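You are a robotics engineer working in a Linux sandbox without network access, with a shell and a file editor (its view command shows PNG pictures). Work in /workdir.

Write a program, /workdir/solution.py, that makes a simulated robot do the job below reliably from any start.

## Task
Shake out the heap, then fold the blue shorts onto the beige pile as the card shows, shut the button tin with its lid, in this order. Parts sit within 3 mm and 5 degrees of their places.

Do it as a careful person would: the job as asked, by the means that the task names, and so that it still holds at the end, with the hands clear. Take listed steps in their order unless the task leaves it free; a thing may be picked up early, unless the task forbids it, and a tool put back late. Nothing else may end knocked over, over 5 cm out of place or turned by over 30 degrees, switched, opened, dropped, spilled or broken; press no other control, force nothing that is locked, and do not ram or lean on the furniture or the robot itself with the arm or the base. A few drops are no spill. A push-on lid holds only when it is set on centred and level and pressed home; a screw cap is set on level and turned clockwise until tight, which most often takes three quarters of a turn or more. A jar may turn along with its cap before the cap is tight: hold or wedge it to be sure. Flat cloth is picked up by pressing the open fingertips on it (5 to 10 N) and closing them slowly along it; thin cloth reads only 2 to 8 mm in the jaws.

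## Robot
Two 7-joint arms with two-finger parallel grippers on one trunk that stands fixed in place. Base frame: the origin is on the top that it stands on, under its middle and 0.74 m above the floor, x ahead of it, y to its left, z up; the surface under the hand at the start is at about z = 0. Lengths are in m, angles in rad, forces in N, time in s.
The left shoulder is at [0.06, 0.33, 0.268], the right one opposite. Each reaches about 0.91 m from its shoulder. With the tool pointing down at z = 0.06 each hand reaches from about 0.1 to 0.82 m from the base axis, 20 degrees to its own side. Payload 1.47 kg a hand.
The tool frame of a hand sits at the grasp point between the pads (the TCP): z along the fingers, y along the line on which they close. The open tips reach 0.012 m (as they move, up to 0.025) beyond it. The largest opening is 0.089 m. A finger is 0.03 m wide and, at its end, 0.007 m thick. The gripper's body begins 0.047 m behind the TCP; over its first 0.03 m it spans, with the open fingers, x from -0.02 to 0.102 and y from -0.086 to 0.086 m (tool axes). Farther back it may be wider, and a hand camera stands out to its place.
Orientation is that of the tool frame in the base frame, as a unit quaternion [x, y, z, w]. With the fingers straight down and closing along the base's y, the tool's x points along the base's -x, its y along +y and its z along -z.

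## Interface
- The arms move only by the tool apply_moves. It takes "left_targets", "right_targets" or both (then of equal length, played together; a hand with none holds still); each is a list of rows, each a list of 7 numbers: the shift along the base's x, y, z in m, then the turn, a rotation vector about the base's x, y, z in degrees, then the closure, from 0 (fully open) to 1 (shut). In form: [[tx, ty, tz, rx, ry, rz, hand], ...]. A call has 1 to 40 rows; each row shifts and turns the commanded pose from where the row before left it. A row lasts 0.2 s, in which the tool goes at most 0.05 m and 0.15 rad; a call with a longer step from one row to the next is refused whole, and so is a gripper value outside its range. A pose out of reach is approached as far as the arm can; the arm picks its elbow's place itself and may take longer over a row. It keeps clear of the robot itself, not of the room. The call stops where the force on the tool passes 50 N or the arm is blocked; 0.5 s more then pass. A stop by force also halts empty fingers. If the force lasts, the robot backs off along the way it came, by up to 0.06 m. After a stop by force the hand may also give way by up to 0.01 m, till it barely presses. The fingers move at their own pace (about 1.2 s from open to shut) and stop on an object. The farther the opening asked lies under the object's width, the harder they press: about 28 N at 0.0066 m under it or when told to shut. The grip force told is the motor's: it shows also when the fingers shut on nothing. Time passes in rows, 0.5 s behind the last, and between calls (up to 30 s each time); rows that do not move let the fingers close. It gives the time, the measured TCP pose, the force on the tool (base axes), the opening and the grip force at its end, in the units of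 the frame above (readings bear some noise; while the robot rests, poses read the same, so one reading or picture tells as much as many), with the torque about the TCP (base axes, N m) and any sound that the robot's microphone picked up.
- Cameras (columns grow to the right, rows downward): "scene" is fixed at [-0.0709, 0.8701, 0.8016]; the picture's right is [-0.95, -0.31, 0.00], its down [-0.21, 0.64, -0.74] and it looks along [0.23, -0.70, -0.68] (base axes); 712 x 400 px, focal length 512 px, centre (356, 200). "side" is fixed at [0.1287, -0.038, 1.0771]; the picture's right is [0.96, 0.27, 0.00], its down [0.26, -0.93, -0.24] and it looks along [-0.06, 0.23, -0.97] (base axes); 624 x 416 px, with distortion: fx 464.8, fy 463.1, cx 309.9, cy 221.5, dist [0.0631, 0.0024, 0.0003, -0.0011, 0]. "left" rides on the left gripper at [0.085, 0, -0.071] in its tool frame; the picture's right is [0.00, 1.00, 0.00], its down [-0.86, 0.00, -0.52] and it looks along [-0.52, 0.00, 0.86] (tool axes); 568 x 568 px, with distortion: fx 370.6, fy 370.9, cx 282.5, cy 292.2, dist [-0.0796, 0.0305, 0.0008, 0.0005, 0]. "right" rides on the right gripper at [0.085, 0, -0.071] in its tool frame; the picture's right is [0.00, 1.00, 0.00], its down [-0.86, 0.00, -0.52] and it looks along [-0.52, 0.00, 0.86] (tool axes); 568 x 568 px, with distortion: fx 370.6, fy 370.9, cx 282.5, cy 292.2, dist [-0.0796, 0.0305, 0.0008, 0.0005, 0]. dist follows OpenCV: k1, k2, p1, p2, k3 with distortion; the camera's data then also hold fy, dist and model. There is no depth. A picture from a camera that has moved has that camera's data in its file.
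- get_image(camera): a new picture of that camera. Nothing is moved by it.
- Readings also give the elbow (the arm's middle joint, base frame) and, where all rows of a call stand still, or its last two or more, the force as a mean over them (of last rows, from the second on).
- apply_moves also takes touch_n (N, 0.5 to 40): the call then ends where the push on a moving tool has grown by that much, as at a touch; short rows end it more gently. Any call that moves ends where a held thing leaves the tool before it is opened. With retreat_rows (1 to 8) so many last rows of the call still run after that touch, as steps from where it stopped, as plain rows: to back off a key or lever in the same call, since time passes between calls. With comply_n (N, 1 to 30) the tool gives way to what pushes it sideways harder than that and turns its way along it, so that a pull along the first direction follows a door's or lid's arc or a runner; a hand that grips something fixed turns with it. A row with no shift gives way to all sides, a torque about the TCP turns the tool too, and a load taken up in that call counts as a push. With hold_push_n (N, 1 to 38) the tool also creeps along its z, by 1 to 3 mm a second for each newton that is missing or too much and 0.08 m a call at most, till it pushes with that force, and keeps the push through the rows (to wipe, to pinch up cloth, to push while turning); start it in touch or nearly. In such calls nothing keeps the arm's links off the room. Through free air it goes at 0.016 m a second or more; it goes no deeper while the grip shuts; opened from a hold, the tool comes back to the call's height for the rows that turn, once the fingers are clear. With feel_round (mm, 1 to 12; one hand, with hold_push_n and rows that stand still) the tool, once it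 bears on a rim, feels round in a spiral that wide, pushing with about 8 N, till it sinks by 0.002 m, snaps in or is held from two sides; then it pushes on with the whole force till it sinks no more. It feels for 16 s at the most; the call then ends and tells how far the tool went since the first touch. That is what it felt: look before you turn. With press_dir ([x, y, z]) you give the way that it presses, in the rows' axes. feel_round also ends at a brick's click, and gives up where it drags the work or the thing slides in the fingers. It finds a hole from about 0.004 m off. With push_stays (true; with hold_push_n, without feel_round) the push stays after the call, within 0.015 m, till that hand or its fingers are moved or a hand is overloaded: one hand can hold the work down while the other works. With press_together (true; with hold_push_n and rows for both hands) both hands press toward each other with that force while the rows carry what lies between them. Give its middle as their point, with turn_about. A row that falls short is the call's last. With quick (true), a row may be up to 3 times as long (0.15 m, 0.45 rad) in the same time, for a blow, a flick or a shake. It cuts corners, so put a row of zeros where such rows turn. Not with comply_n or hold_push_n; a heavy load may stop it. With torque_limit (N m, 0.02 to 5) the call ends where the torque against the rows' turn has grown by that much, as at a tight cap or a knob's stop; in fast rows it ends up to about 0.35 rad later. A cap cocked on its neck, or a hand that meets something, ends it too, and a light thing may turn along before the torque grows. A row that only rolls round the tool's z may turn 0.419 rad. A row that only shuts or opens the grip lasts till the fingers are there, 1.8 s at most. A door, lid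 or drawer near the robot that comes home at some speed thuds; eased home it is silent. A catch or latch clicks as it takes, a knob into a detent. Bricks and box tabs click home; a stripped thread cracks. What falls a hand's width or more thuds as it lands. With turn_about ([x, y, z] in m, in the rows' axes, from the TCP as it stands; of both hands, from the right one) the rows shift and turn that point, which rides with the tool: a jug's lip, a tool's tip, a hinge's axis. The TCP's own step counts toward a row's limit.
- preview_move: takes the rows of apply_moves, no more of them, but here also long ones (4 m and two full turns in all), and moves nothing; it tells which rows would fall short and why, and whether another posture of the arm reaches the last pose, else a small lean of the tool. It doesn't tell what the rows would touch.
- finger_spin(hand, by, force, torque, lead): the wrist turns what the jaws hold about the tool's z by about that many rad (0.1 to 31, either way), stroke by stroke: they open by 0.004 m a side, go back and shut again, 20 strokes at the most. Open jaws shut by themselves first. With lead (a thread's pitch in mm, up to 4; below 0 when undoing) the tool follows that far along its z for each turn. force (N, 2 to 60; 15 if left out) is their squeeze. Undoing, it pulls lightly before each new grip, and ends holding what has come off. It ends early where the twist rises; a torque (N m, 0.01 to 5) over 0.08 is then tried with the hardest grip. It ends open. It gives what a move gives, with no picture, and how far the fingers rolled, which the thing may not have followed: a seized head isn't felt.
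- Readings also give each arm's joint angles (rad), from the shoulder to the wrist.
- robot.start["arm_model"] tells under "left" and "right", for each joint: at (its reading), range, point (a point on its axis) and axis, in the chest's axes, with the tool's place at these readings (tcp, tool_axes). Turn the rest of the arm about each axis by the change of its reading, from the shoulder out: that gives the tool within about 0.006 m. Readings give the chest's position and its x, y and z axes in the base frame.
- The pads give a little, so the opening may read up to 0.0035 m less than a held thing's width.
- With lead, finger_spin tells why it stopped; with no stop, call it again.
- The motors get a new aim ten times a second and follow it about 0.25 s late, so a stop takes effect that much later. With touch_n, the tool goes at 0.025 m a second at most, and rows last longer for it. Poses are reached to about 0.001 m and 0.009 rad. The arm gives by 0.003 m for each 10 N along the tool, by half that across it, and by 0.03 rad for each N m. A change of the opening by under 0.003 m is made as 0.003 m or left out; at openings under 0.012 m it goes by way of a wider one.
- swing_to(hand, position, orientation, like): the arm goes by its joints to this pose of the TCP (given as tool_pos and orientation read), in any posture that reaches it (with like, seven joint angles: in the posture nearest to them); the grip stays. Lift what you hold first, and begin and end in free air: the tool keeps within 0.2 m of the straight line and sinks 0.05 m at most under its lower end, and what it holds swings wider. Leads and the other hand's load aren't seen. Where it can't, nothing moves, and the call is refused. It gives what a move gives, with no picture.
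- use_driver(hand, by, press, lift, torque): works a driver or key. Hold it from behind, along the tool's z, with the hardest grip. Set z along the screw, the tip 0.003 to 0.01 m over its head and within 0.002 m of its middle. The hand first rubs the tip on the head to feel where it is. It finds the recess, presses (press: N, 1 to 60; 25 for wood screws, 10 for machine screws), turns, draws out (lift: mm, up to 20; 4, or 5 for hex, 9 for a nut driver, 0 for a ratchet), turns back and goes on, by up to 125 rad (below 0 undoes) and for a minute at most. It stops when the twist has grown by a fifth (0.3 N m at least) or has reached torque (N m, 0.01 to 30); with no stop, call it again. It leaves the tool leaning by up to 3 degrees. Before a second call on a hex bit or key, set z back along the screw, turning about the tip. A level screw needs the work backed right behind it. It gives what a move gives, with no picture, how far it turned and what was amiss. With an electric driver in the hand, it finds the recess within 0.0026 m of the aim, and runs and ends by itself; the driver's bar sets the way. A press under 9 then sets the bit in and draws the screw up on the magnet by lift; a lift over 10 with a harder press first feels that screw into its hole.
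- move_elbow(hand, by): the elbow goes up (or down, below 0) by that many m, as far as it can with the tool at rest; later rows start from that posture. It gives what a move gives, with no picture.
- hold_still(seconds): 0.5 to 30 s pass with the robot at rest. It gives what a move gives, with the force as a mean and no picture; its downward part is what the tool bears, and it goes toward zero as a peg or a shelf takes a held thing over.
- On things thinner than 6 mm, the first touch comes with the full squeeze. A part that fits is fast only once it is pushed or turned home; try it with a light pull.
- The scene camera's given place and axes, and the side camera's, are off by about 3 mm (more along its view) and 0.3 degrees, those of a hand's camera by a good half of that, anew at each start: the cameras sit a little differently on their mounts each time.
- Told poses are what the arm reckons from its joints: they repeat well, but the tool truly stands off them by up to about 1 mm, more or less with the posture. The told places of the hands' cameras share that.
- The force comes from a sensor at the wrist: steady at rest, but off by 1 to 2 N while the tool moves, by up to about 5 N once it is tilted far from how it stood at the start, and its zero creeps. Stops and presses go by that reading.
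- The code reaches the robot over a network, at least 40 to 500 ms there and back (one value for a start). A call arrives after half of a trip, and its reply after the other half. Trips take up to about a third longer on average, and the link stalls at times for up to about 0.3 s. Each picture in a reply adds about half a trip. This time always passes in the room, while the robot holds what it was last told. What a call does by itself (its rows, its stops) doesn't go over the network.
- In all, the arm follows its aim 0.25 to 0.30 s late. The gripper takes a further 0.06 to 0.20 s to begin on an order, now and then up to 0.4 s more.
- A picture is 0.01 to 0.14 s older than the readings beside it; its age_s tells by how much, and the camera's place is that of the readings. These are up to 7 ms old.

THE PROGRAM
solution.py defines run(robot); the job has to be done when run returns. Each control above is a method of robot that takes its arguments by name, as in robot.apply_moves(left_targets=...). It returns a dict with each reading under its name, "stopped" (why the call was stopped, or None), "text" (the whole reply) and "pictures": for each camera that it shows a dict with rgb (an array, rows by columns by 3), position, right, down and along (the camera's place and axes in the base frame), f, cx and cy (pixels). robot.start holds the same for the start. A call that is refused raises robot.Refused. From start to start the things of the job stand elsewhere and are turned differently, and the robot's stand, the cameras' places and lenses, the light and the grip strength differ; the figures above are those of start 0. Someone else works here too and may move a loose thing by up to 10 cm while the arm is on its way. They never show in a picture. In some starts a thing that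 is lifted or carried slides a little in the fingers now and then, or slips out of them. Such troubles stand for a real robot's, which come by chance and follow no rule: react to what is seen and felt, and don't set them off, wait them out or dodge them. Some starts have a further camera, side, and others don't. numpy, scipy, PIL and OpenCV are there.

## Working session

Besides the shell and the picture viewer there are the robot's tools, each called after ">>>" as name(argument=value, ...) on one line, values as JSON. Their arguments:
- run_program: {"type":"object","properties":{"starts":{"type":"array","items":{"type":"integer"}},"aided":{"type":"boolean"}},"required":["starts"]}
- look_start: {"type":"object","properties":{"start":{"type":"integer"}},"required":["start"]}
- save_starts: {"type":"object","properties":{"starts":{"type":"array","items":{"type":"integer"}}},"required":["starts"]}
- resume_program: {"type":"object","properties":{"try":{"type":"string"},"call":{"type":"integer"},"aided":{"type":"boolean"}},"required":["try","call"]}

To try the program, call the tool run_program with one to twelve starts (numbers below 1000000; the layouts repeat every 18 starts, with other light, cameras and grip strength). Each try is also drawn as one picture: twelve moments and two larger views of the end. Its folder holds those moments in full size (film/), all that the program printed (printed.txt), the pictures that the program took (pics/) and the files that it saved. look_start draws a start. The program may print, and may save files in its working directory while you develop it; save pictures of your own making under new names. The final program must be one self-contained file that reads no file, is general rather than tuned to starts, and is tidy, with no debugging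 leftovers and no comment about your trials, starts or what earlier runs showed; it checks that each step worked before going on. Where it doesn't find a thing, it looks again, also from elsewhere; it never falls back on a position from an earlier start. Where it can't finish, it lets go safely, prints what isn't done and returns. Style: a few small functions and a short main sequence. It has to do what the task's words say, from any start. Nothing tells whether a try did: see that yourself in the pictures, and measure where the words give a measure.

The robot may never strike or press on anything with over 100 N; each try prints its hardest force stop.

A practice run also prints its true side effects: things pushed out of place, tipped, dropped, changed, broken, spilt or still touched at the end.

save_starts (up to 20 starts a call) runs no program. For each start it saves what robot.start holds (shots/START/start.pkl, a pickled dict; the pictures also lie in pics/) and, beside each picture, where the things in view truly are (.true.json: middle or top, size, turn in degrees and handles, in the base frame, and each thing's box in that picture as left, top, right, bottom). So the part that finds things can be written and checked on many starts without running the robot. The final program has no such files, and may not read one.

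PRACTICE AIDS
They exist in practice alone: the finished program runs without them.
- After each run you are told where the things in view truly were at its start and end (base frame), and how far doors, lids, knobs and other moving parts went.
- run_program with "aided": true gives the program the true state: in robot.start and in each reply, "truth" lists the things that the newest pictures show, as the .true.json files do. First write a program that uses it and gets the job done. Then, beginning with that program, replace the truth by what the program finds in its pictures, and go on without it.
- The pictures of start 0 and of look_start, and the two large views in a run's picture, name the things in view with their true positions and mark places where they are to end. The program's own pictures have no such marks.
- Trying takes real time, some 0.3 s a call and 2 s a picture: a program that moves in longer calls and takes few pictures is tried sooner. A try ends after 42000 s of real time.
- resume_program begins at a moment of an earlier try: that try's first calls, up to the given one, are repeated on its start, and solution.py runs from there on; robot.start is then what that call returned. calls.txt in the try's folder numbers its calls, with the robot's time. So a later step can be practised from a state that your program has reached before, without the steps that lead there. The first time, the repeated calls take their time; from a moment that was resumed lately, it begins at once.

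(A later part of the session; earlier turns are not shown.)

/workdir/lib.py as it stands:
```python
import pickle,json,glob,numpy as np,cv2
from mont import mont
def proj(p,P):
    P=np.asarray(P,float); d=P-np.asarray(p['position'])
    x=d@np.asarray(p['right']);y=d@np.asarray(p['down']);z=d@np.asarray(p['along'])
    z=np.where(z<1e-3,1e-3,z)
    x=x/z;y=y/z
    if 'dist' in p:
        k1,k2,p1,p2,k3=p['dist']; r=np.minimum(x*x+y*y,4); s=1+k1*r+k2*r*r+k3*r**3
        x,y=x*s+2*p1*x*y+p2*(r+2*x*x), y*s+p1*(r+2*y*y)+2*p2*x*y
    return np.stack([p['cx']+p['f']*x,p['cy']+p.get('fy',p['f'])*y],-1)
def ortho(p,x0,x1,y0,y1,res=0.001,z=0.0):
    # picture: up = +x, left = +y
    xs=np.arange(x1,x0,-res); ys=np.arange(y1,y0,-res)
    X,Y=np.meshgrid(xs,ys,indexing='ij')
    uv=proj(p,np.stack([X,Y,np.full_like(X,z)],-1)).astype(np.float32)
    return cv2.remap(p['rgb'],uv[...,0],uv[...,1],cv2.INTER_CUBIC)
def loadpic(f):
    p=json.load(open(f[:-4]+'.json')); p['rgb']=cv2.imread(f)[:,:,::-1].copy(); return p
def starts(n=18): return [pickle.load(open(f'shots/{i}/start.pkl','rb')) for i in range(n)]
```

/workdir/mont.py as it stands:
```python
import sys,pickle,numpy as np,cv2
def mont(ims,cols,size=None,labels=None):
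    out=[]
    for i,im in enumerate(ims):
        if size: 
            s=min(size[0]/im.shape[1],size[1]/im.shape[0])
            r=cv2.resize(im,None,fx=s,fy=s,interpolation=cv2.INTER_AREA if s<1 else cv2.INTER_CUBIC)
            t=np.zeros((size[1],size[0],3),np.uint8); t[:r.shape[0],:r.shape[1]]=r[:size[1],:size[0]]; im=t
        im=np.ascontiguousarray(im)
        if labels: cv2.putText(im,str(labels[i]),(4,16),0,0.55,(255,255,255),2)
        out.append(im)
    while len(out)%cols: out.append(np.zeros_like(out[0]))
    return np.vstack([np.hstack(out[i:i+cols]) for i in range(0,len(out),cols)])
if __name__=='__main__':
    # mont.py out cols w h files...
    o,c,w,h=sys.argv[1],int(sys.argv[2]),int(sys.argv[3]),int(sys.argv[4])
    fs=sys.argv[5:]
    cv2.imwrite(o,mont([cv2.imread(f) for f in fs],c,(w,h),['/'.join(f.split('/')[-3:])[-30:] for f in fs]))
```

View /workdir/v/card.png

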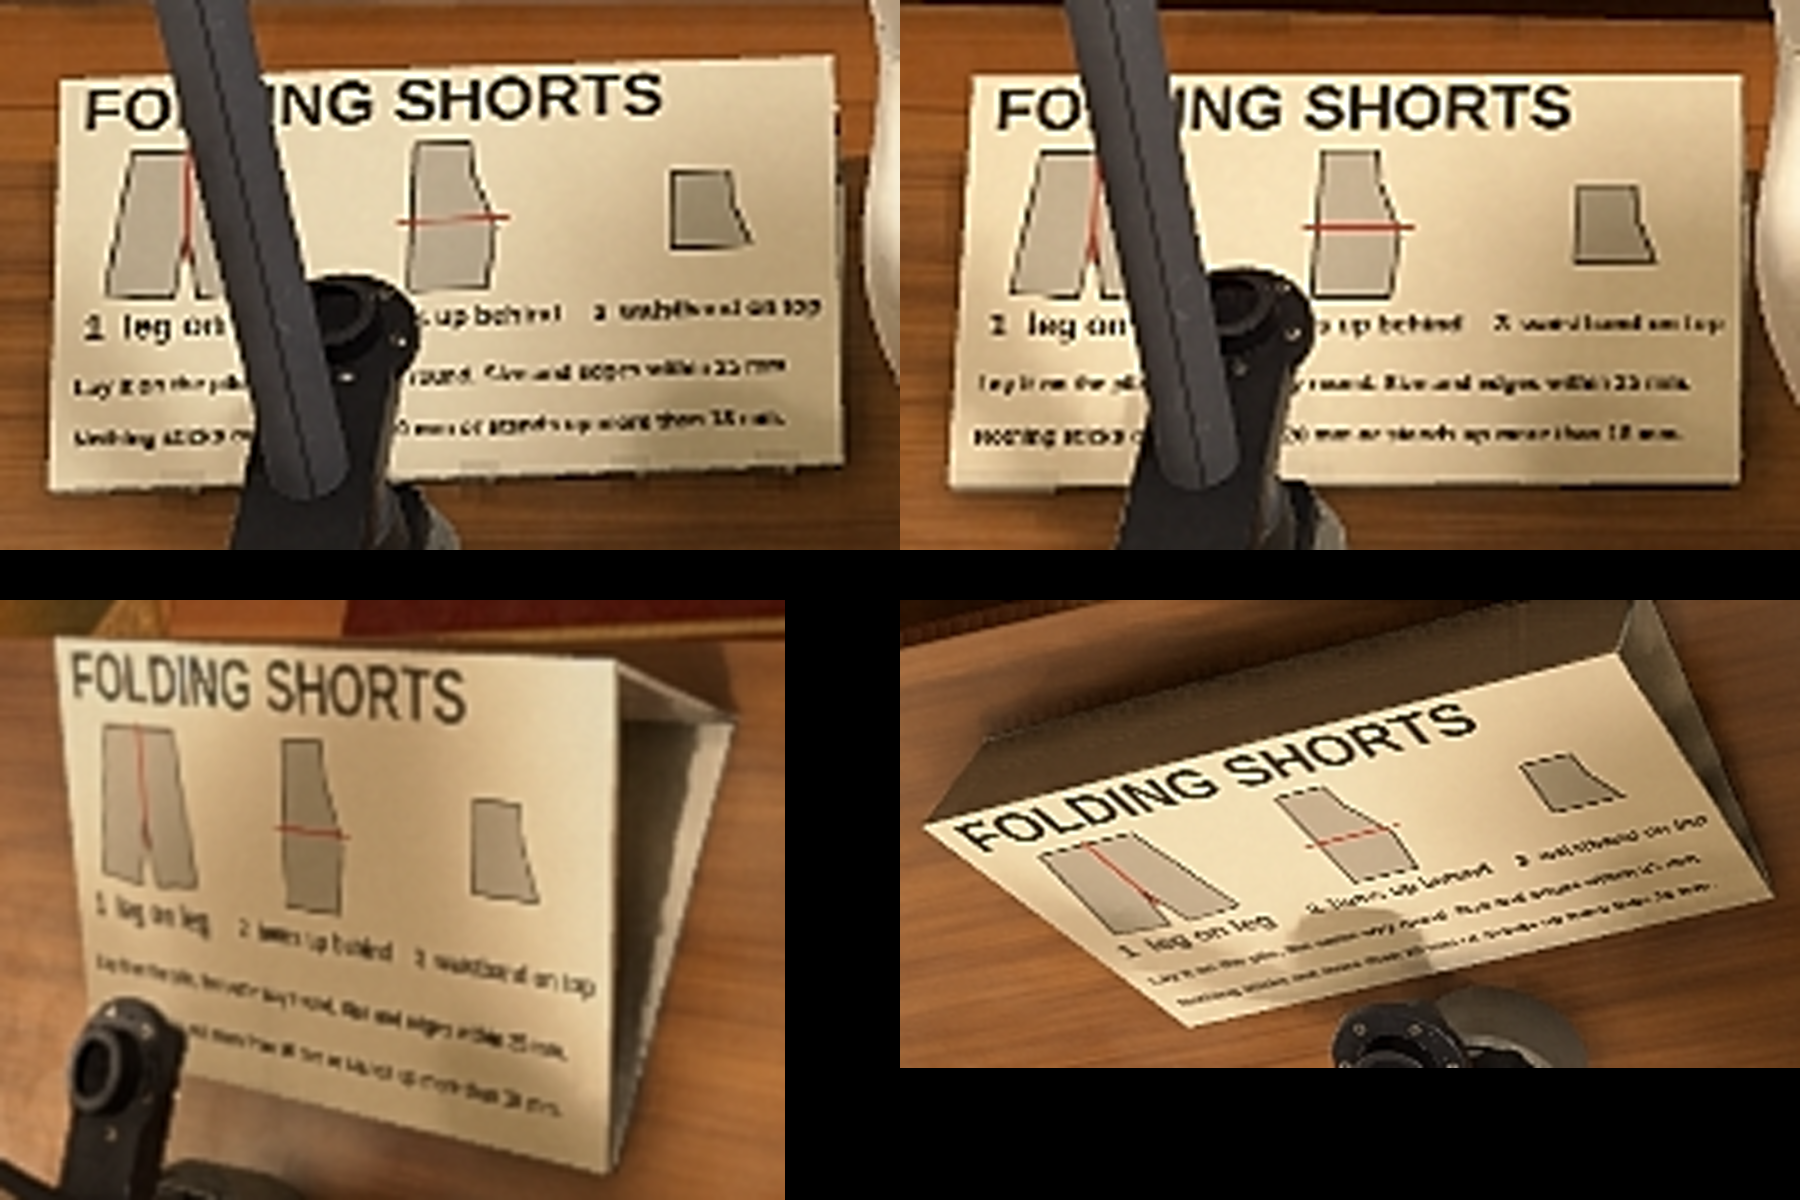

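View /workdir/v/side.png

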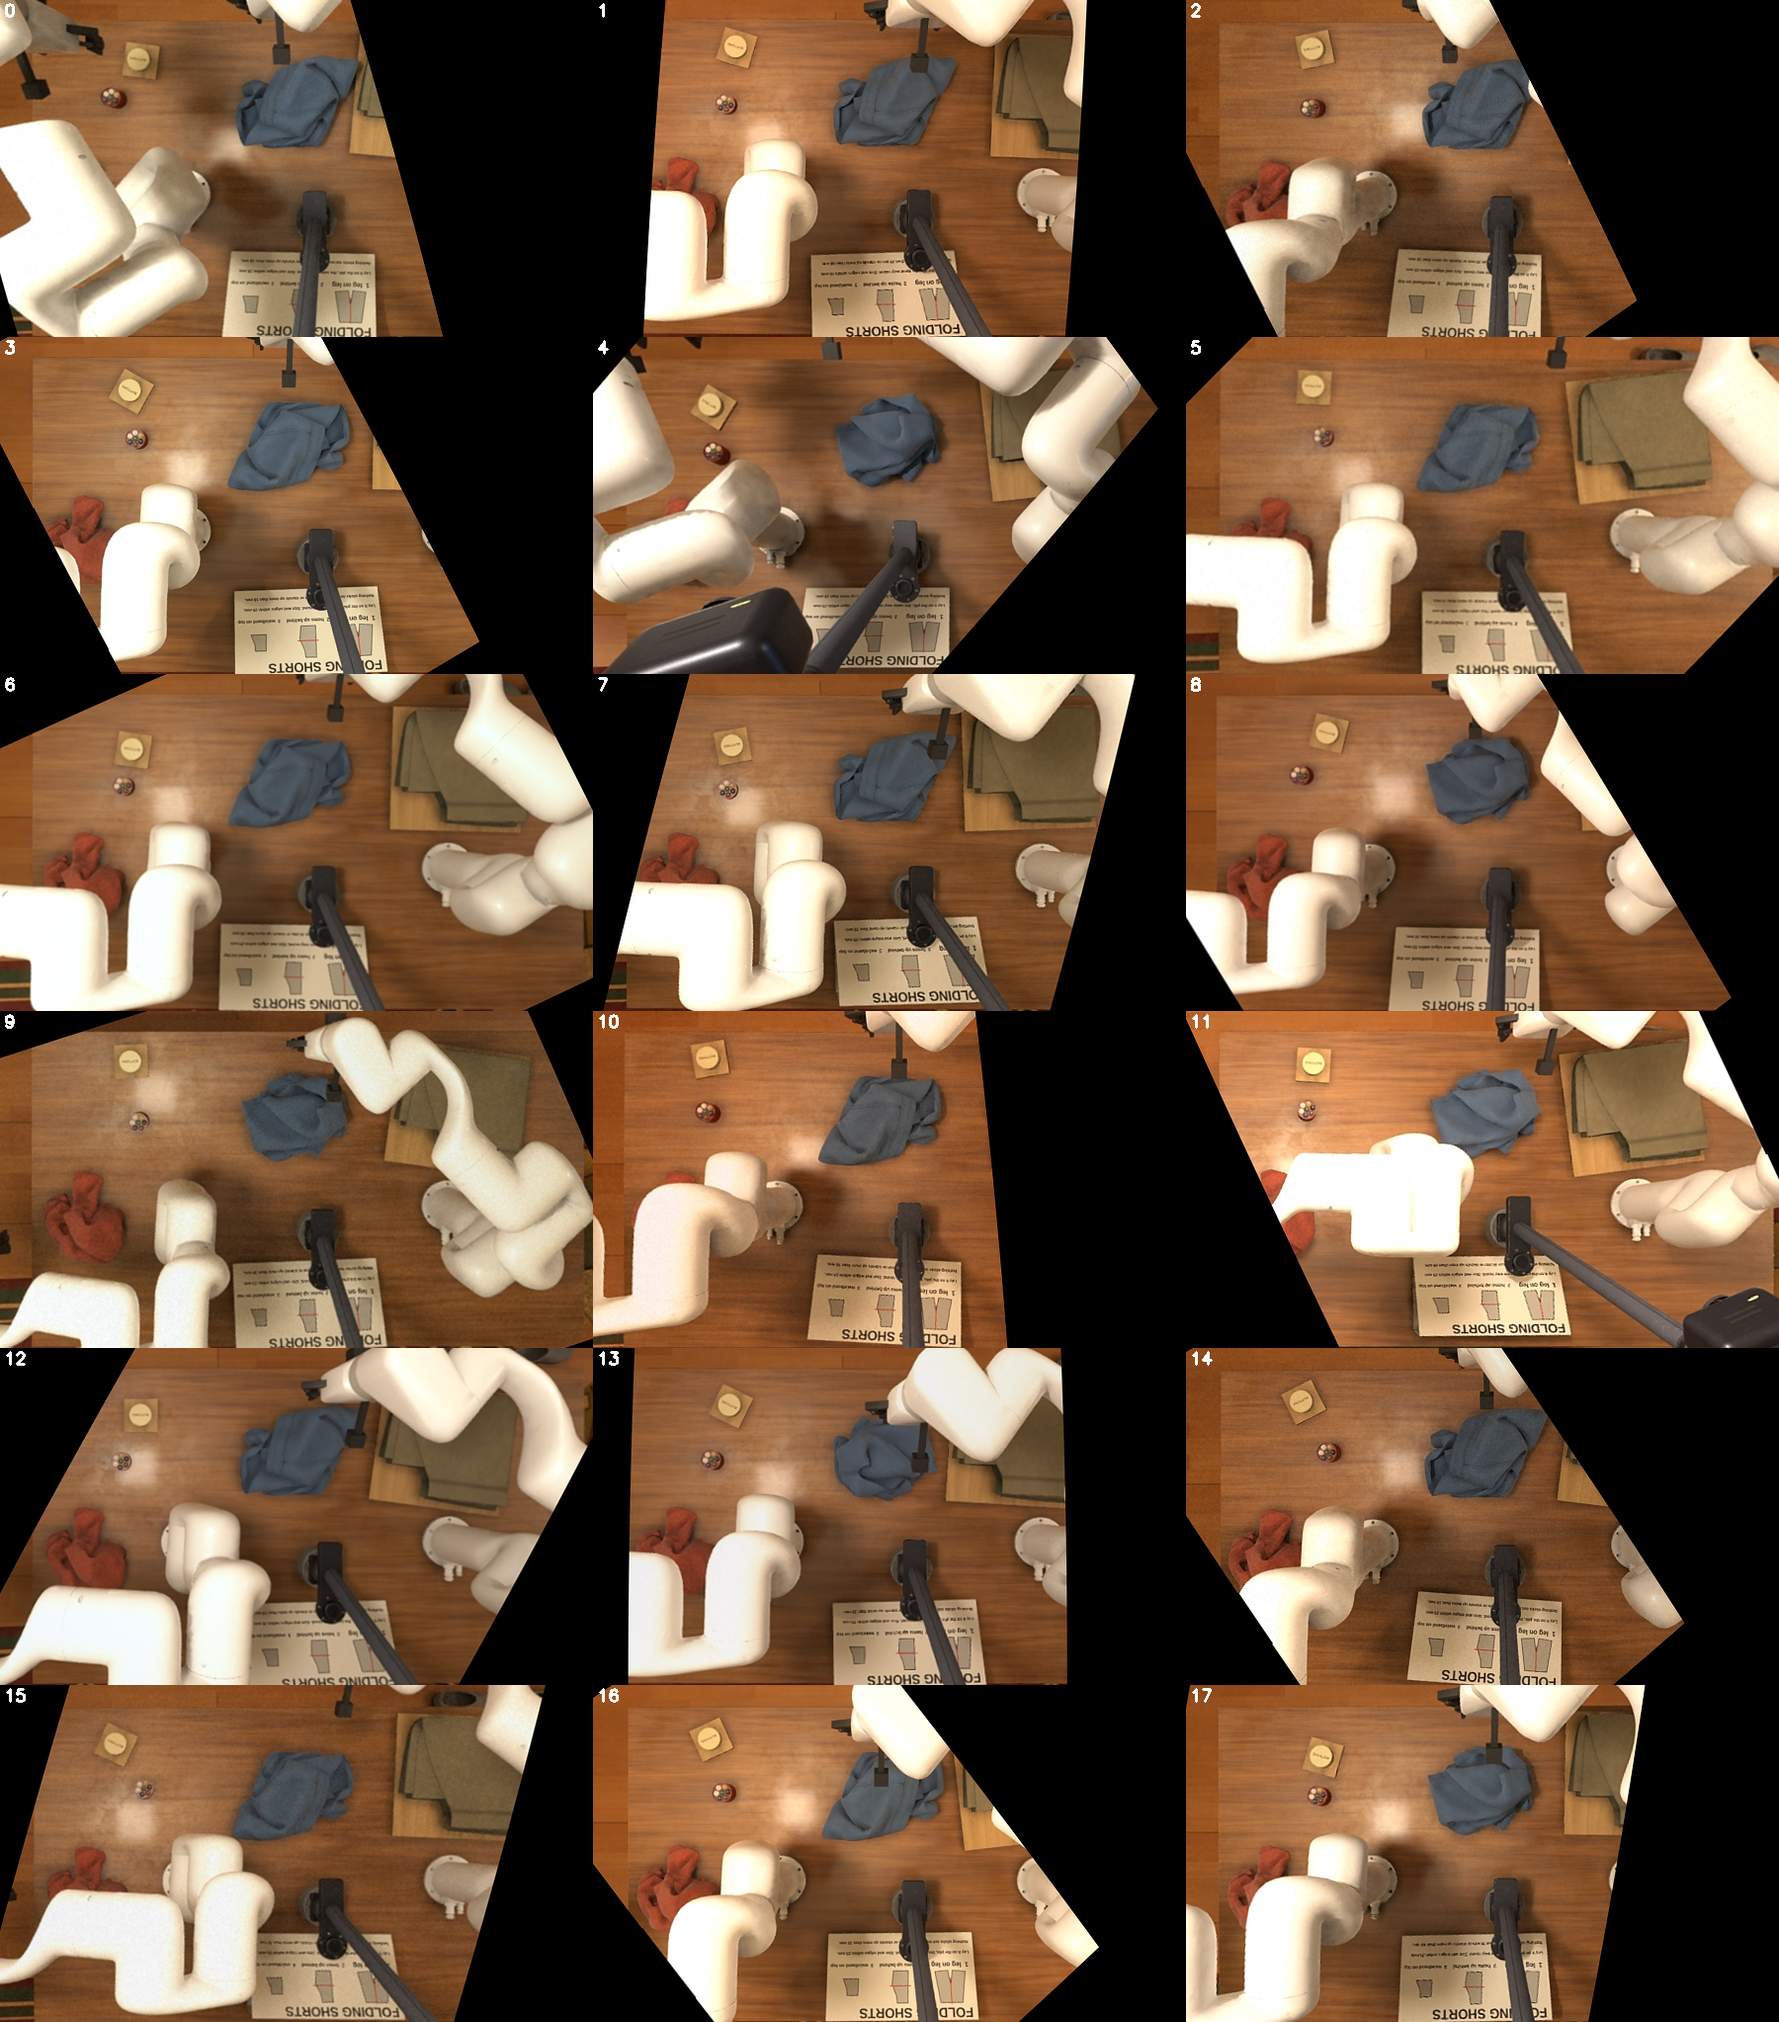

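```bash
cd /workdir; cat > base.py <<'E'
import time, pickle
import numpy as np, cv2
from scipy.spatial.transform import Rotation as Rot

HANDS=("left","right")
def down(yaw=0,pitch=0,roll=0):
    """yaw about z; pitch>0: fingers lean towards tool -x (base +x at yaw 0)"""
    return Rot.from_euler("z",yaw,degrees=True)*Rot.from_euler("y",-pitch,degrees=True)*Rot.from_euler("x",roll,degrees=True)*Rot.from_quat([0,1,0,0])

class Arms:
    def __init__(s,robot):
        s.r=robot; s.last=robot.start; s.n=0
        s.pos={h:np.array(s.last[h+"_tool_pos"],float) for h in HANDS}
        s.rot={h:Rot.from_quat(s.last[h+"_orientation"]) for h in HANDS}
        s.grip={h:(1.0 if s.last[h+"_gripper_width"]<0.02 else 1-s.last[h+"_gripper_width"]/0.089) for h in HANDS}
    def sync(s,hands=HANDS):
        for h in hands:
            s.pos[h]=np.array(s.last[h+"_tool_pos"],float); s.rot[h]=Rot.from_quat(s.last[h+"_orientation"])
    def rows(s,rows,**kw):
        n=len(next(iter(rows.values())))
        for i in range(0,n,40):
            t=time.time()
            s.last=s.r.apply_moves(**{h+"_targets":[[float(x) for x in q] for q in r[i:i+40]] for h,r in rows.items()},**kw)
            if s.last["stopped"]:
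                print("STOP",s.last["stopped"]); s.sync(); return False
        return True
    def path(s,way,step=0.04,turn=0.13,**kw):
        """way: list of dict hand->(pos,rot,grip), optional 'n' or 'step'"""
        hands=[h for h in HANDS if any(h in w for w in way)]
        rows={h:[] for h in hands}
        for w in way:
            d={}
            for h in hands:
                t=tuple(w.get(h,()))+(None,)*3
                p=s.pos[h] if t[0] is None else np.array(t[0],float)
                r=s.rot[h] if t[1] is None else t[1]
                g=s.grip[h] if t[2] is None else t[2]
                d[h]=(p-s.pos[h],(r*s.rot[h].inv()).as_rotvec(),s.grip[h],g)
                s.pos[h],s.rot[h],s.grip[h]=p,r,g
            n=max([w.get("n",1)]+[int(np.ceil(max(np.linalg.norm(v[0])/w.get("step",step),np.linalg.norm(v[1])/turn))) for v in d.values()])
            for h,(dp,dr,g0,g1) in d.items():
                rows[h]+=[[*(dp/n),*np.degrees(dr/n),g0+(g1-g0)*(i+1)/n] for i in range(n)]
        ok=s.rows(rows,**kw)
        for h in hands:
            e=np.array(s.last[h+"_tool_pos"])-s.pos[h]
            a=(Rot.from_quat(s.last[h+"_orientation"])*s.rot[h].inv()).magnitude()
            if np.linalg.norm(e)>0.006 or a>0.05: print("OFF",h,np.round(e,3),round(a,3),s.last["text"][:300])
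        return ok
    def go(s,left=None,right=None,n=1,**kw):
        w={"n":n}
        if left is not None: w["left"]=left
        if right is not None: w["right"]=right
        return s.path([w],**kw)
    def pic(s,c):
        s.last=s.r.get_image(camera=c); return s.last["pictures"][c]
    def show(s,tag=""):
        L=s.last
        print(tag,"t",L["time"],*[f"| {h} {np.round(L[h+'_tool_pos'],3)} w{L[h+'_gripper_width']:.4f} F{L[h+'_ft_force']} q{np.round(L[h+'_joint angles'],2)}" for h in HANDS])
        for t in L.get("truth",[]) if isinstance(L.get("truth"),list) else []:
            if "shorts" in t["name"]: print("   ",t)
E
cat > e.py <<'E'
def run(robot):
    A=Arms(robot)
    t=time.time()
    A.go(right=([0.30,-0.33,0.35],down(0,-31)),left=([0.30,0.1,0.35],down(0,-31)))
    print(time.time()-t); print(A.last["text"]); print(A.last.keys(), A.last["pictures"].keys())
    A.pic("right");A.pic("left"); print(time.time()-t)
    print(A.last["text"]); print(A.last.get("truth"))
    A.go(right=([0.38,-0.33,0.22],down(0,-31)),left=([0.36,0.06,0.22],down(0,-31)))
    A.pic("right");A.pic("left"); A.pic("scene"); A.pic("side")
    A.go(right=([0.3,-0.33,0.35],down(0,0)),left=([0.25,0.2,0.35],down(0,-31)))
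    A.go(left=([0.17,0.13,0.30],down(0,-65)))
    A.pic("left");A.pic("right")
    A.show()
E
cat base.py e.py > solution.py
```

```text
(no output)
```

>>> run_program(starts=[6], aided=true)

```text
start 6: the program crashed; ended at 15 s after 12 calls; force stops 0; side effects: none; picture: runs/002_start6/film.png
truly, at the start (base frame, m): blue shorts middle [0.277, 0.072, 0.029], its own corners (two of the hem, then the upper outer ends) [[0.23, 0.101, 0.001], [0.251, 0.007, 0.001], [0.265, -0.029, 0.036], [0.233, 0.074, 0.003]], the middle of its top edge [0.295, -0.014, 0.042], 20% lying open; red button tin middle [0.263, 0.483, 0.018], turned 94.0 degrees; button tin lid middle [0.355, 0.462, 0.016], turned 82.0 degrees; red band t-shirt middle [0.023, 0.573, 0.037], its own corners (two of the hem, then the upper outer ends) [[-0.036, 0.547, 0.001], [0.015, 0.594, 0.001], [0.129, 0.561, 0.006], [0.049, 0.532, 0.001]], the middle of its top edge [0.035, 0.559, 0.076], 16% lying open
truly, at the end (base frame, m): blue shorts middle [0.277, 0.072, 0.029], its own corners (two of the hem, then the upper outer ends) [[0.23, 0.101, 0.001], [0.251, 0.007, 0.001], [0.265, -0.029, 0.036], [0.233, 0.074, 0.003]], the middle of its top edge [0.295, -0.014, 0.042], 20% lying open; red button tin middle [0.263, 0.483, 0.018], turned 94.0 degrees; button tin lid middle [0.355, 0.462, 0.016], turned 82.0 degrees; folded shorts middle [0.313, -0.355, 0.032], turned 90.0 degrees; folded shorts middle [0.307, -0.35, 0.016], turned 87.0 degrees; linen board middle [0.308, -0.353, 0.004], turned 89.0 degrees
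 angles: [0.271, -0.344, -0.222, 2.016, -0.035, 2.002, -3.063]
right_elbow: [0.0142, -0.355, 0.5611]
left joints allow a turn about the tool's z of: [6.283, -0.349]
right joints allow a turn about the tool's z of: [6.283, 0.0]
chest position: [-0.0001, 0.0001, 0.2681]
chest axes: [[1.0, 0.0, 0.0], [0.0, 1.0, 0.0], [0.0, 0.0, 1.0]]
dict_keys(['stopped', 'text', 'time', 'left_tool_pos', 'left_orientation', 'left_ft_force', 'left_ft_torque', 'left_gripper_width', 'left_grip_force', 'left_joint angles', 'left_elbow', 'right_tool_pos', 'right_orientation', 'right_ft_force', 'right_ft_torque', 'right_gripper_width', 'right_grip_force', 'right_joint angles', 'right_elbow', "left joints allow a turn about the tool's z of", "right joints allow a turn about the tool's z of", 'chest position', 'chest axes', 'truth', 'pictures']) dict_keys([])
16.83828043937683
taken
[{'name': 'blue shorts', 'centre': [0.277, 0.072, 0.029], 'corners': [[0.225, -0.063, 0.011], [0.376, -0.064, 0.003], [0.371, 0.13, 0.029], [0.175, 0.222, 0.038]], 'top_z': 0.088, 'own_corners': [[0.23, 0.101, 0.001], [0.251, 0.007, 0.001], [0.265, -0.029, 0.036], [0.233, 0.074, 0.003]], 'lies_open': 0.2, 'neck': [0.295, -0.014, 0.042]}, {'name': 'red button tin', 'centre': [0.263, 0.483, 0.018], 'size': [0.048, 0.048, 0.036], 'yaw': 94.0, 'tilt': 0, 'foot_top_z': [0.0, 0.036]}, {'name': 'button tin lid', 'centre': [0.355, 0.462, 0.016], 'size': [0.055, 0.055, 0.016], 'yaw': 82.0, 'tilt': 0, 'foot_top_z': [0.008, 0.025]}, {'name': 'folded shorts', 'centre': [0.313, -0.355, 0.032], 'size': [0.317, 0.278, 0.016], 'yaw': 90.0, 'tilt': 0, 'foot_top_z': [0.024, 0.04]}, {'name': 'folded shorts', 'centre': [0.307, -0.35, 0.016], 'size': [0.317, 0.278, 0.016], 'yaw': 87.0, 'tilt': 0, 'foot_top_z': [0.008, 0.024]}, {'name': 'linen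 board', 'centre': [0.308, -0.353, 0.004], 'size': [0.33, 0.31, 0.008], 'yaw': 89.0, 'tilt': 0, 'foot_top_z': [0.0, 0.008]}]
Traceback (most recent call last):
  File "solution.py", line 73, in run
    A.show()
    ~~~~~~^^
  File "solution.py", line 58, in show
    print(tag,"t",L["time"],*[f"| {h} {np.round(L[h+'_tool_pos'],3)} w{L[h+'_gripper_width']:.4f} F{L[h+'_ft_force']} q{np.round(L[h+'_joint angles'],2)}" for h in HANDS])
                  ~^^^^^^^^
KeyError: 'time'
```

```bash
cd /workdir; ls runs/*/ runs/*/pics runs/*/film; cat runs/002*/calls.txt; head -c 2500 runs/002*/printed.txt
```

```text
runs/002_start6/:
calls.txt
film
film.png
pics
printed.txt
solution.py

runs/002_start6/film:
00_0s.png
01_0s.png
02_5s.png
03_5s.png
04_5s.png
05_9s.png
06_9s.png
07_14s.png
08_14s.png
09_14s.png
10_15s.png
11_15s.png

runs/002_start6/pics:
000_left.json
000_left.png
000_right.json
000_right.png
000_scene.json
000_scene.png
000_side.json
000_side.png
002_right.json
002_right.png
004_left.json
004_left.png
006_right.json
006_right.png
007_left.json
007_left.png
008_scene.json
008_scene.png
009_side.json
009_side.png
012_left.json
012_left.png
014_right.json
014_right.png
1 5.0 s apply_moves
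2 5.3 s get_image
3 5.8 s get_image
4 7.9 s apply_moves
5 8.2 s get_image
6 8.7 s get_image
7 9.1 s get_image
8 9.7 s get_image
9 12.0 s apply_moves
10 13.9 s apply_moves
11 14.3 s get_image
12 14.9 s get_image
12.592777252197266
time: 5.0
left_tool_pos: [0.301, 0.1016, 0.3502]
left_orientation: [-0.002, 0.964, 0.002, -0.266]
left_ft_force: [-0.4, 0.2, -0.5]
left_ft_torque: [-0.02, -0.02, 0.01]
left_gripper_width: 0.0888
left_grip_force: 0.1
left_joint angles: [-1.454, -1.178, 0.991, 1.686, 0.822, 2.56, 2.738]
left_elbow: [0.0729, 0.0671, 0.407]
right_tool_pos: [0.3006, -0.3302, 0.3507]
right_orientation: [0.001, 0.964, 0.0, -0.267]
right_ft_force: [0.3, -0.1, 0.3]
right_ft_torque: [0.05, -0.04, 0.02]
right_gripper_width: 0.0888
right_grip_force: 0.0
right_joint angles: [0.271, -0.344, -0.222, 2.016, -0.035, 2.002, -3.063]
right_elbow: [0.0142, -0.355, 0.5611]
left joints allow a turn about the tool's z of: [6.283, -0.349]
right joints allow a turn about the tool's z of: [6.283, 0.0]
chest position: [-0.0001, 0.0001, 0.2681]
chest axes: [[1.0, 0.0, 0.0], [0.0, 1.0, 0.0], [0.0, 0.0, 1.0]]
dict_keys(['stopped', 'text', 'time', 'left_tool_pos', 'left_orientation', 'left_ft_force', 'left_ft_torque', 'left_gripper_width', 'left_grip_force', 'left_joint angles', 'left_elbow', 'right_tool_pos', 'right_orientation', 'right_ft_force', 'right_ft_torque', 'right_gripper_width', 'right_grip_force', 'right_joint angles', 'right_elbow', "left joints allow a turn about the tool's z of", "right joints allow a turn about the tool's z of", 'chest position', 'chest axes', 'truth', 'pictures']) dict_keys([])
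16.83828043937683
taken
[{'name': 'blue shorts', 'centre': [0.277, 0.072, 0.029], 'corners': [[0.225, -0.063, 0.011], [0.376, -0.064, 0.003], [0.371, 0.13, 0.029], [0.175, 0.222, 0.038]], 'top_z': 0.088, 'own_corners': [[0.23, 0.101, 0.001], [0.251, 0.007, 0.001], [0.265, -0.029, 0.036], [0.233, 0.074, 0.003]], 'lies_open': 0.2, 'neck': [0.295, -0.014, 0.042]}, {'name': 'red button tin', 'centre': [0.263, 0.483, 0.018], 'size': [0.048, 0.048, 0.036], 'yaw': 94.0, 'tilt': 0, 'foot_top_z': [0.0, 0.036]}, {'name': 'button tin lid', 'centre': [0.355, 0.462, 0.016], 'size': [0.055, 0.055, 0.016], 'yaw': 82.0, 'tilt': 0, 'foot_top_z': [0.008, 0.025]}, {'name': 'folded shorts', 'centre': [0.313, -0.355, 0.032], 'size': [0.317, 0.278, 0.016], 'yaw': 90.0, 'tilt': 0, 'foot_top_z': [0.024, 0.04]}, {'name': 'folded shorts', 'centre': [0.307, -0.35, 0.016], 'size': [0.317, 0.278, 0.016], 'yaw': 87.0, 'tilt': 0, 'foot_top_z': [0.008, 0.024]}, {'name': 'linen board', 'centre': [0.308, -0.353, 0.004], 'size': [0.33, 0.31, 0.008], 'yaw': 89.0, 'tilt': 0, 'foot_top_z': [0.0, 0.008]}]
Traceback (
```

View /workdir/runs/002_start6/film.png

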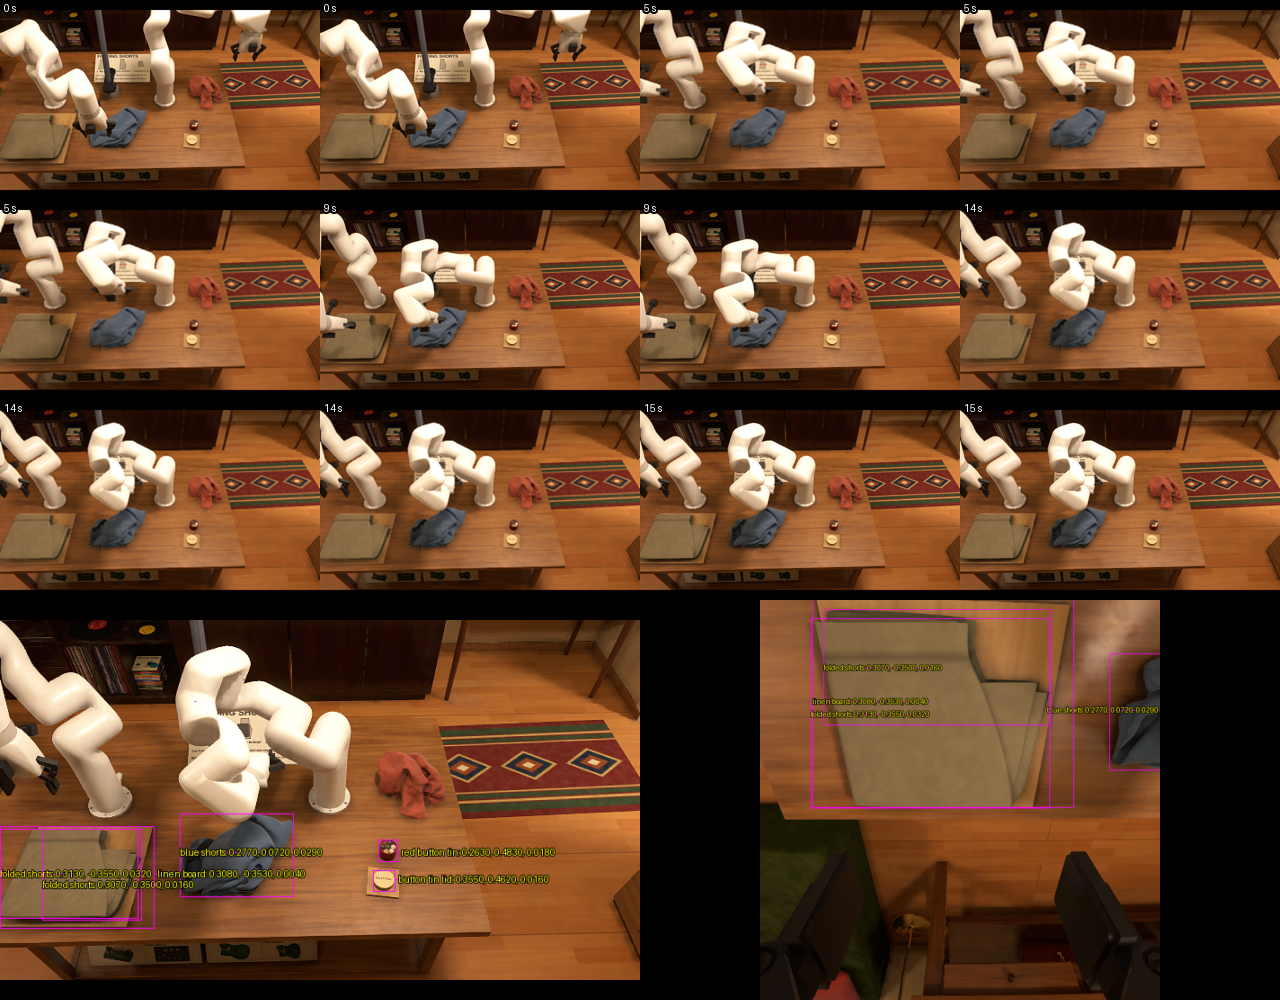

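```bash
cd /workdir; python3 - <<'E'
from lib import *
d='runs/002_start6/pics/'
a=[cv2.imread(d+f) for f in ['002_right.png','004_left.png','007_left.png','012_left.png']]
a=[cv2.resize(x,None,fx=1.5,fy=1.5,interpolation=cv2.INTER_CUBIC) for x in a]
cv2.imwrite('v/a.png',mont(a,2))
o=ortho(loadpic(d+'002_right.png'),0.1,0.5,-0.56,-0.14,0.0005,0.04)[:,:,::-1].copy()
for x in np.arange(0.1,0.51,0.05):
    cv2.line(o,(0,int((0.5-x)/0.0005)),(20,int((0.5-x)/0.0005)),(255,255,255)); cv2.putText(o,'%.2f'%x,(22,int((0.5-x)/0.0005)),0,0.4,(255,255,255))
for y in np.arange(-0.55,-0.14,0.05):
    cv2.line(o,(int((-0.14-y)/0.0005),0),(int((-0.14-y)/0.0005),20),(255,255,255)); cv2.putText(o,'%.2f'%y,(int((-0.14-y)/0.0005),32),0,0.4,(255,255,255))
cv2.imwrite('v/b.png',o)
E
```

```text
(no output)
```

View /workdir/v/a.png

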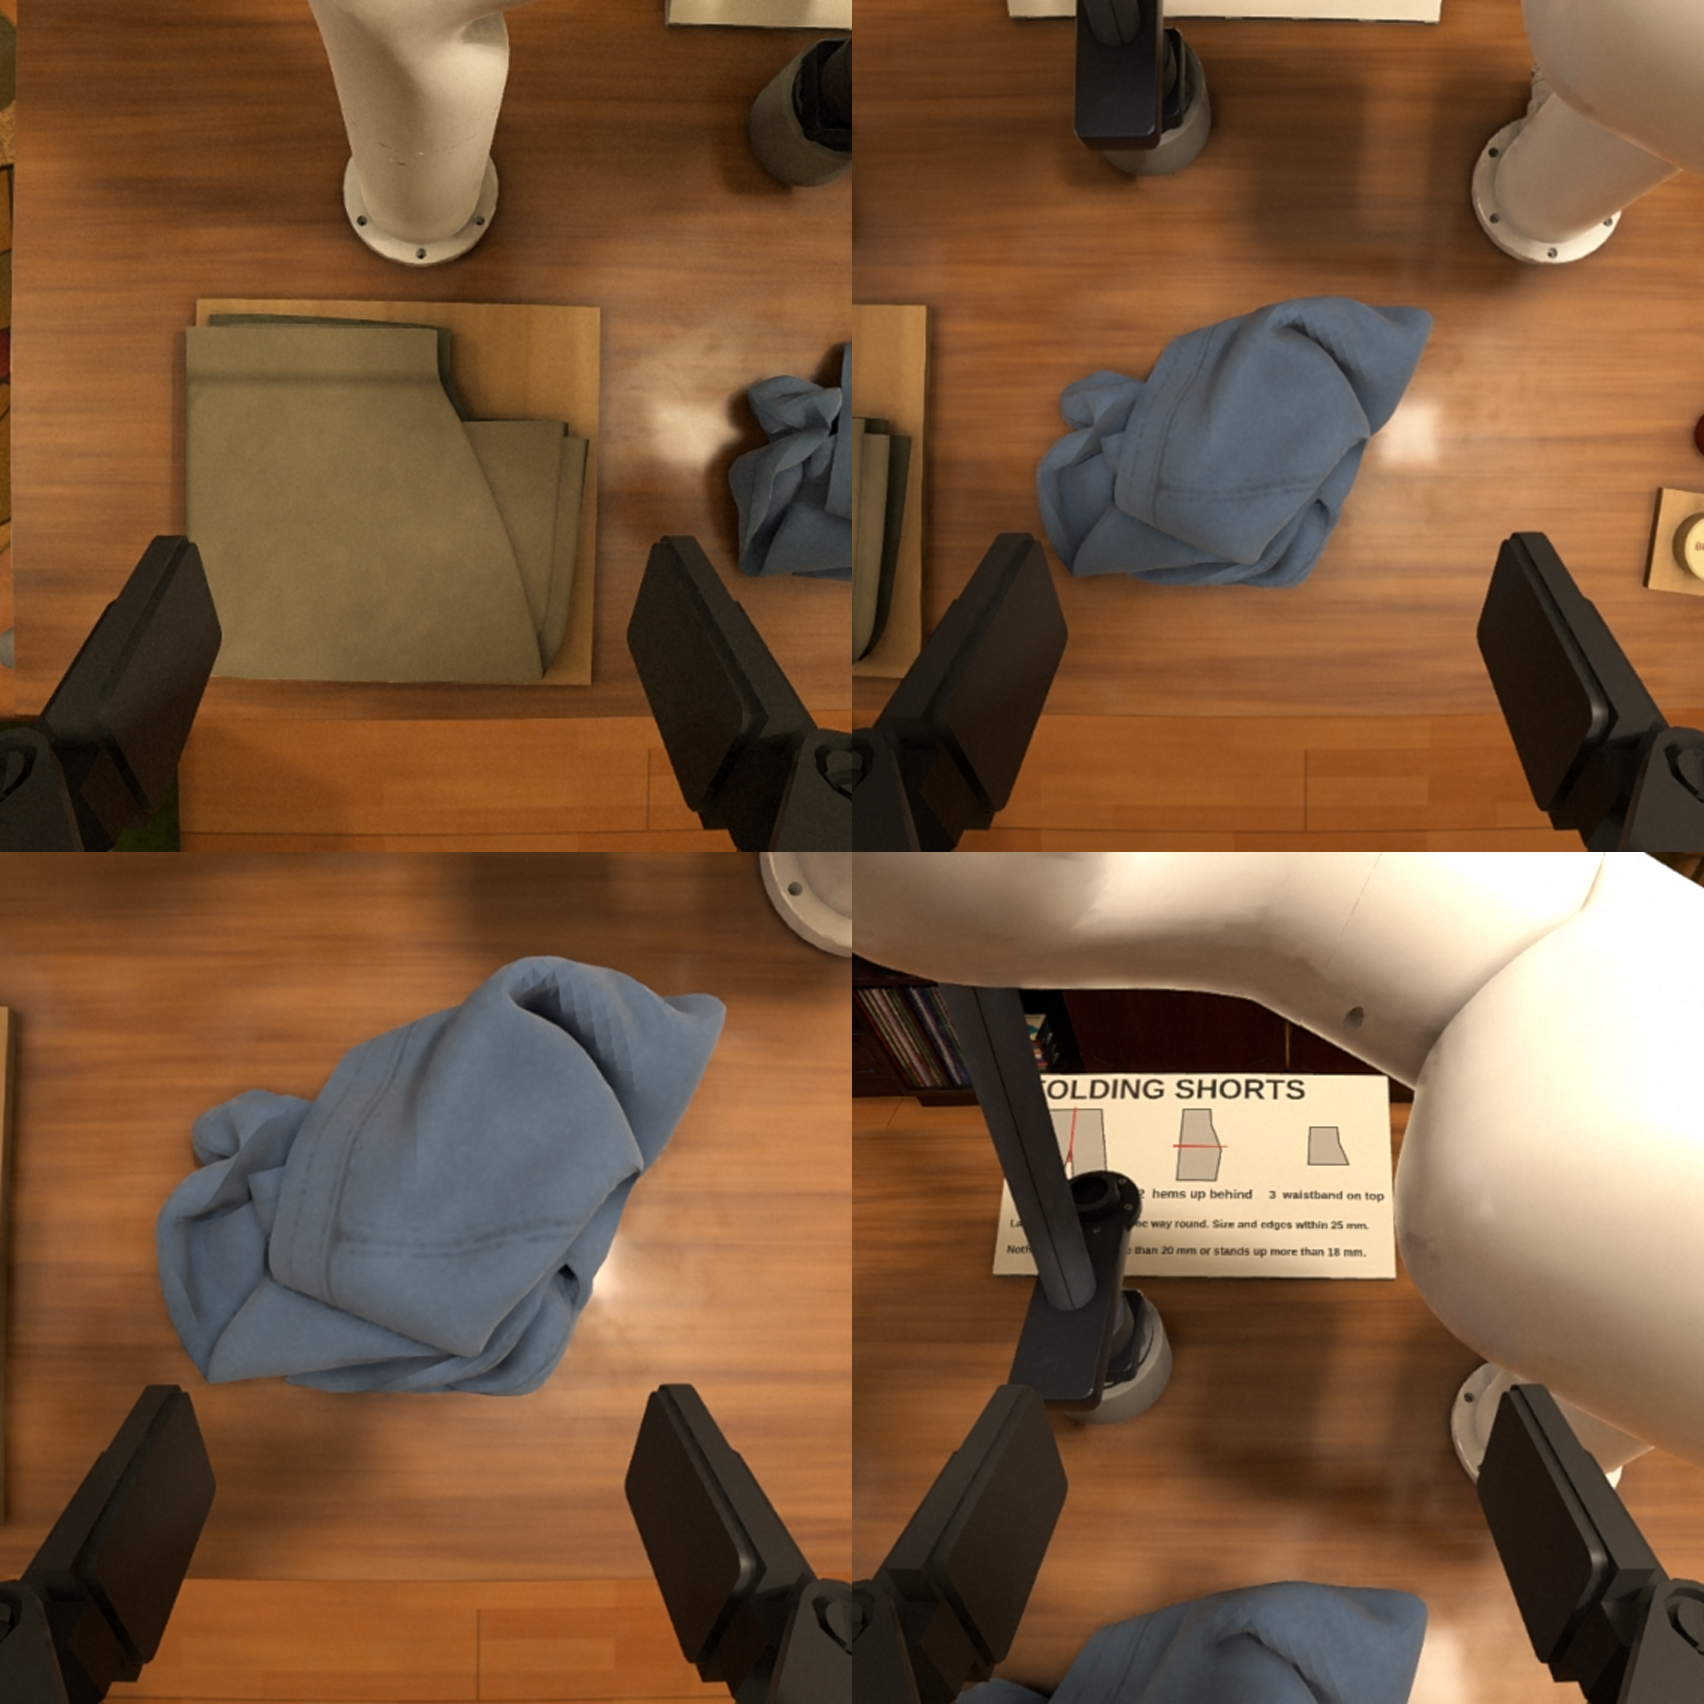

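View /workdir/v/b.png

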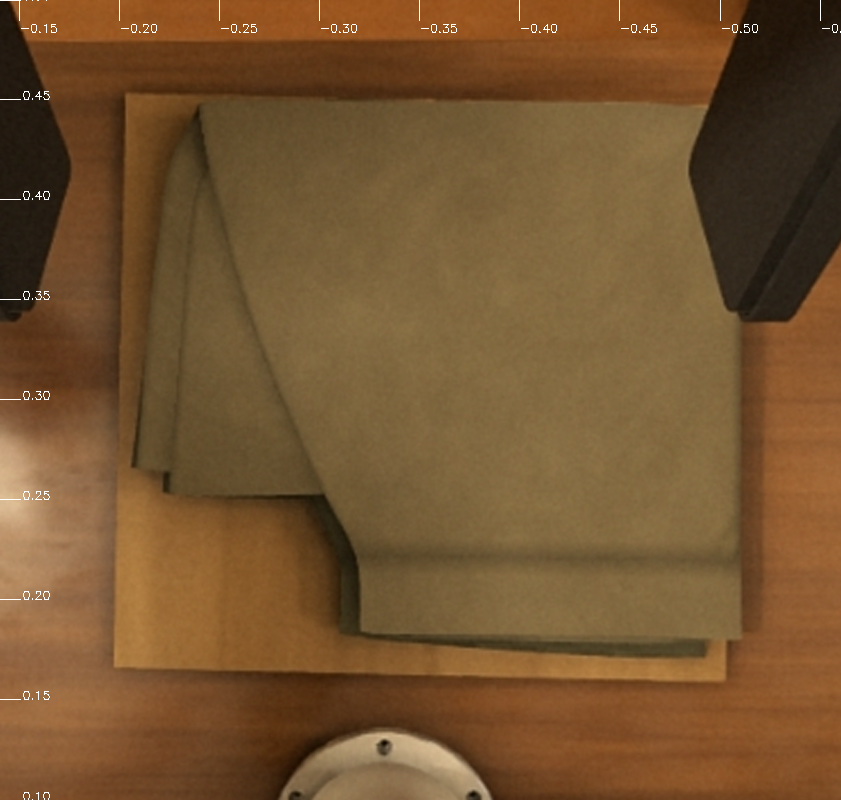

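```bash
cd /workdir; cat > kin.py <<'E'
import pickle,numpy as np
from scipy.spatial.transform import Rotation as Rot
from scipy.optimize import least_squares
from base import down
S0=pickle.load(open('shots/0/start.pkl','rb')); M=S0['arm_model']; CH=np.array(S0['chest position'])
def fk(h,q,allp=False):
    m=M[h]; R=np.eye(3); t=np.zeros(3); pts=[]
    for i in range(7):
        p=np.array(m['point'][i]); pts.append(R@p+t+CH)
        Ri=Rot.from_rotvec(np.array(m['axis'][i])*(q[i]-m['at'][i])).as_matrix()
        t=t+R@(p-Ri@p); R=R@Ri
    pos=R@np.array(m['tcp'])+t+CH; Rt=R@np.array(m['tool_axes']).T
    return (pos,Rt,np.array(pts)) if allp else (pos,Rt)
def ik(h,pos,rot,q0,w=0.01):
    rg=np.array(M[h]['range']); q0=np.clip(np.array(q0,float),rg[:,0]+.01,rg[:,1]-.01)
    def f(q):
        p,R=fk(h,q); return np.r_[(p-pos)*5,Rot.from_matrix(R@rot.as_matrix().T).as_rotvec(),w*(q-q0)]
    r=least_squares(f,q0,bounds=(rg[:,0],rg[:,1])); return r.x,np.linalg.norm(r.fun[:6])
E
python3 - <<'E'
from kin import *
np.set_printoptions(precision=3,suppress=True)
for h in ('left','right'):
    p,R,P=fk(h,np.zeros(7),True); print(h,p,R,P,sep='\n')
    s=1 if h=='left' else -1
    for pos,rot in [((0.35,0.25*s,0.35),down(180)),((0.3,0.06,0.5),down(180,-31)),((0.3,0.06,0.8),down(180)),((0.3,0.06,0.7),down(180)),((0.3,0.06,0.02),down(180)),((0.15,0.06,0.02),down(180)),((0.35,0.06,0.85),down(180-45*s,-60))]:
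        q,e=ik(h,np.array(pos),rot,[0,-0.3,0,1.2,0,1.5,0]); print(pos,q,round(e,4),fk(h,q,True)[2][3])
E
```

```text
left
[-0.041  0.33   1.15 ]
[[-1.  0. -0.]
 [-0. -1. -0.]
 [-0. -0.  1.]]
[[ 0.06   0.33   0.268]
 [ 0.06   0.33   0.268]
 [ 0.06   0.33   0.561]
 [ 0.112  0.33   0.561]
 [ 0.035  0.33   0.904]
 [ 0.035  0.33   0.904]
 [-0.041  0.33   1.001]]
(0.35, 0.25, 0.35) [ 0.065 -0.606  0.142  2.228  0.081  1.515  0.177] 0.0001 [-0.065  0.331  0.539]
(0.3, 0.06, 0.5) [ 0.059 -0.75   0.588  1.913  0.091  1.422  0.613] 0.0002 [-0.109  0.311  0.512]
(0.3, 0.06, 0.8) [ 0.753  0.068  0.119  0.4   -0.024  2.188  0.851] 0.6544 [0.108 0.276 0.557]
(0.3, 0.06, 0.7) [ 0.819  0.162  0.043  0.401 -0.015  2.352  0.849] 0.3232 [0.126 0.256 0.549]
(0.3, 0.06, 0.02) [ 0.515  0.113  0.313  2.644 -0.09   0.392  0.909] 0.0004 [0.124 0.275 0.554]
(0.15, 0.06, 0.02) [ 0.533 -0.132  0.79   2.9    0.279  0.347  1.055] 0.0005 [0.039 0.299 0.564]
(0.35, 0.06, 0.85) [ 0.413  0.041  0.349  0.413  0.014  1.628 -0.023] 0.0205 [0.109 0.289 0.559]
right
[-0.041 -0.33   1.151]
[[-1.  0. -0.]
 [-0. -1.  0.]
 [-0.  0.  1.]]
[[ 0.06  -0.33   0.268]
 [ 0.06  -0.33   0.268]
 [ 0.06  -0.33   0.561]
 [ 0.112 -0.33   0.561]
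 [ 0.035 -0.33   0.904]
 [ 0.035 -0.33   0.904]
 [-0.041 -0.33   1.001]]
(0.35, -0.25, 0.35) [ 0.065 -0.606  0.142  2.227  0.081  1.516  0.177] 0.0001 [-0.064 -0.331  0.539]
(0.3, 0.06, 0.5) [-0.273 -0.565  1.038  1.587  0.106  1.455  0.798] 0.0002 [-0.057 -0.25   0.53 ]
(0.3, 0.06, 0.8) [ 0.995  0.179  0.043  0.4   -0.018  1.985  1.023] 0.7479 [ 0.114 -0.242  0.547]
(0.3, 0.06, 0.7) [ 1.005  0.267  0.029  0.4   -0.014  2.137  1.023] 0.4499 [ 0.127 -0.221  0.537]
(0.3, 0.06, 0.02) [ 0.809  0.345  0.202  2.29  -0.137  0.518  1.118] 0.0004 [ 0.154 -0.216  0.527]
(0.15, 0.06, 0.02) [ 0.955  0.216  0.365  2.503 -0.179  0.442  1.474] 0.0005 [ 0.109 -0.229  0.544]
(0.35, 0.06, 0.85) [ 1.127  0.184 -0.169  0.4   -0.138  1.442  0.122] 0.1041 [ 0.113 -0.239  0.547]
```

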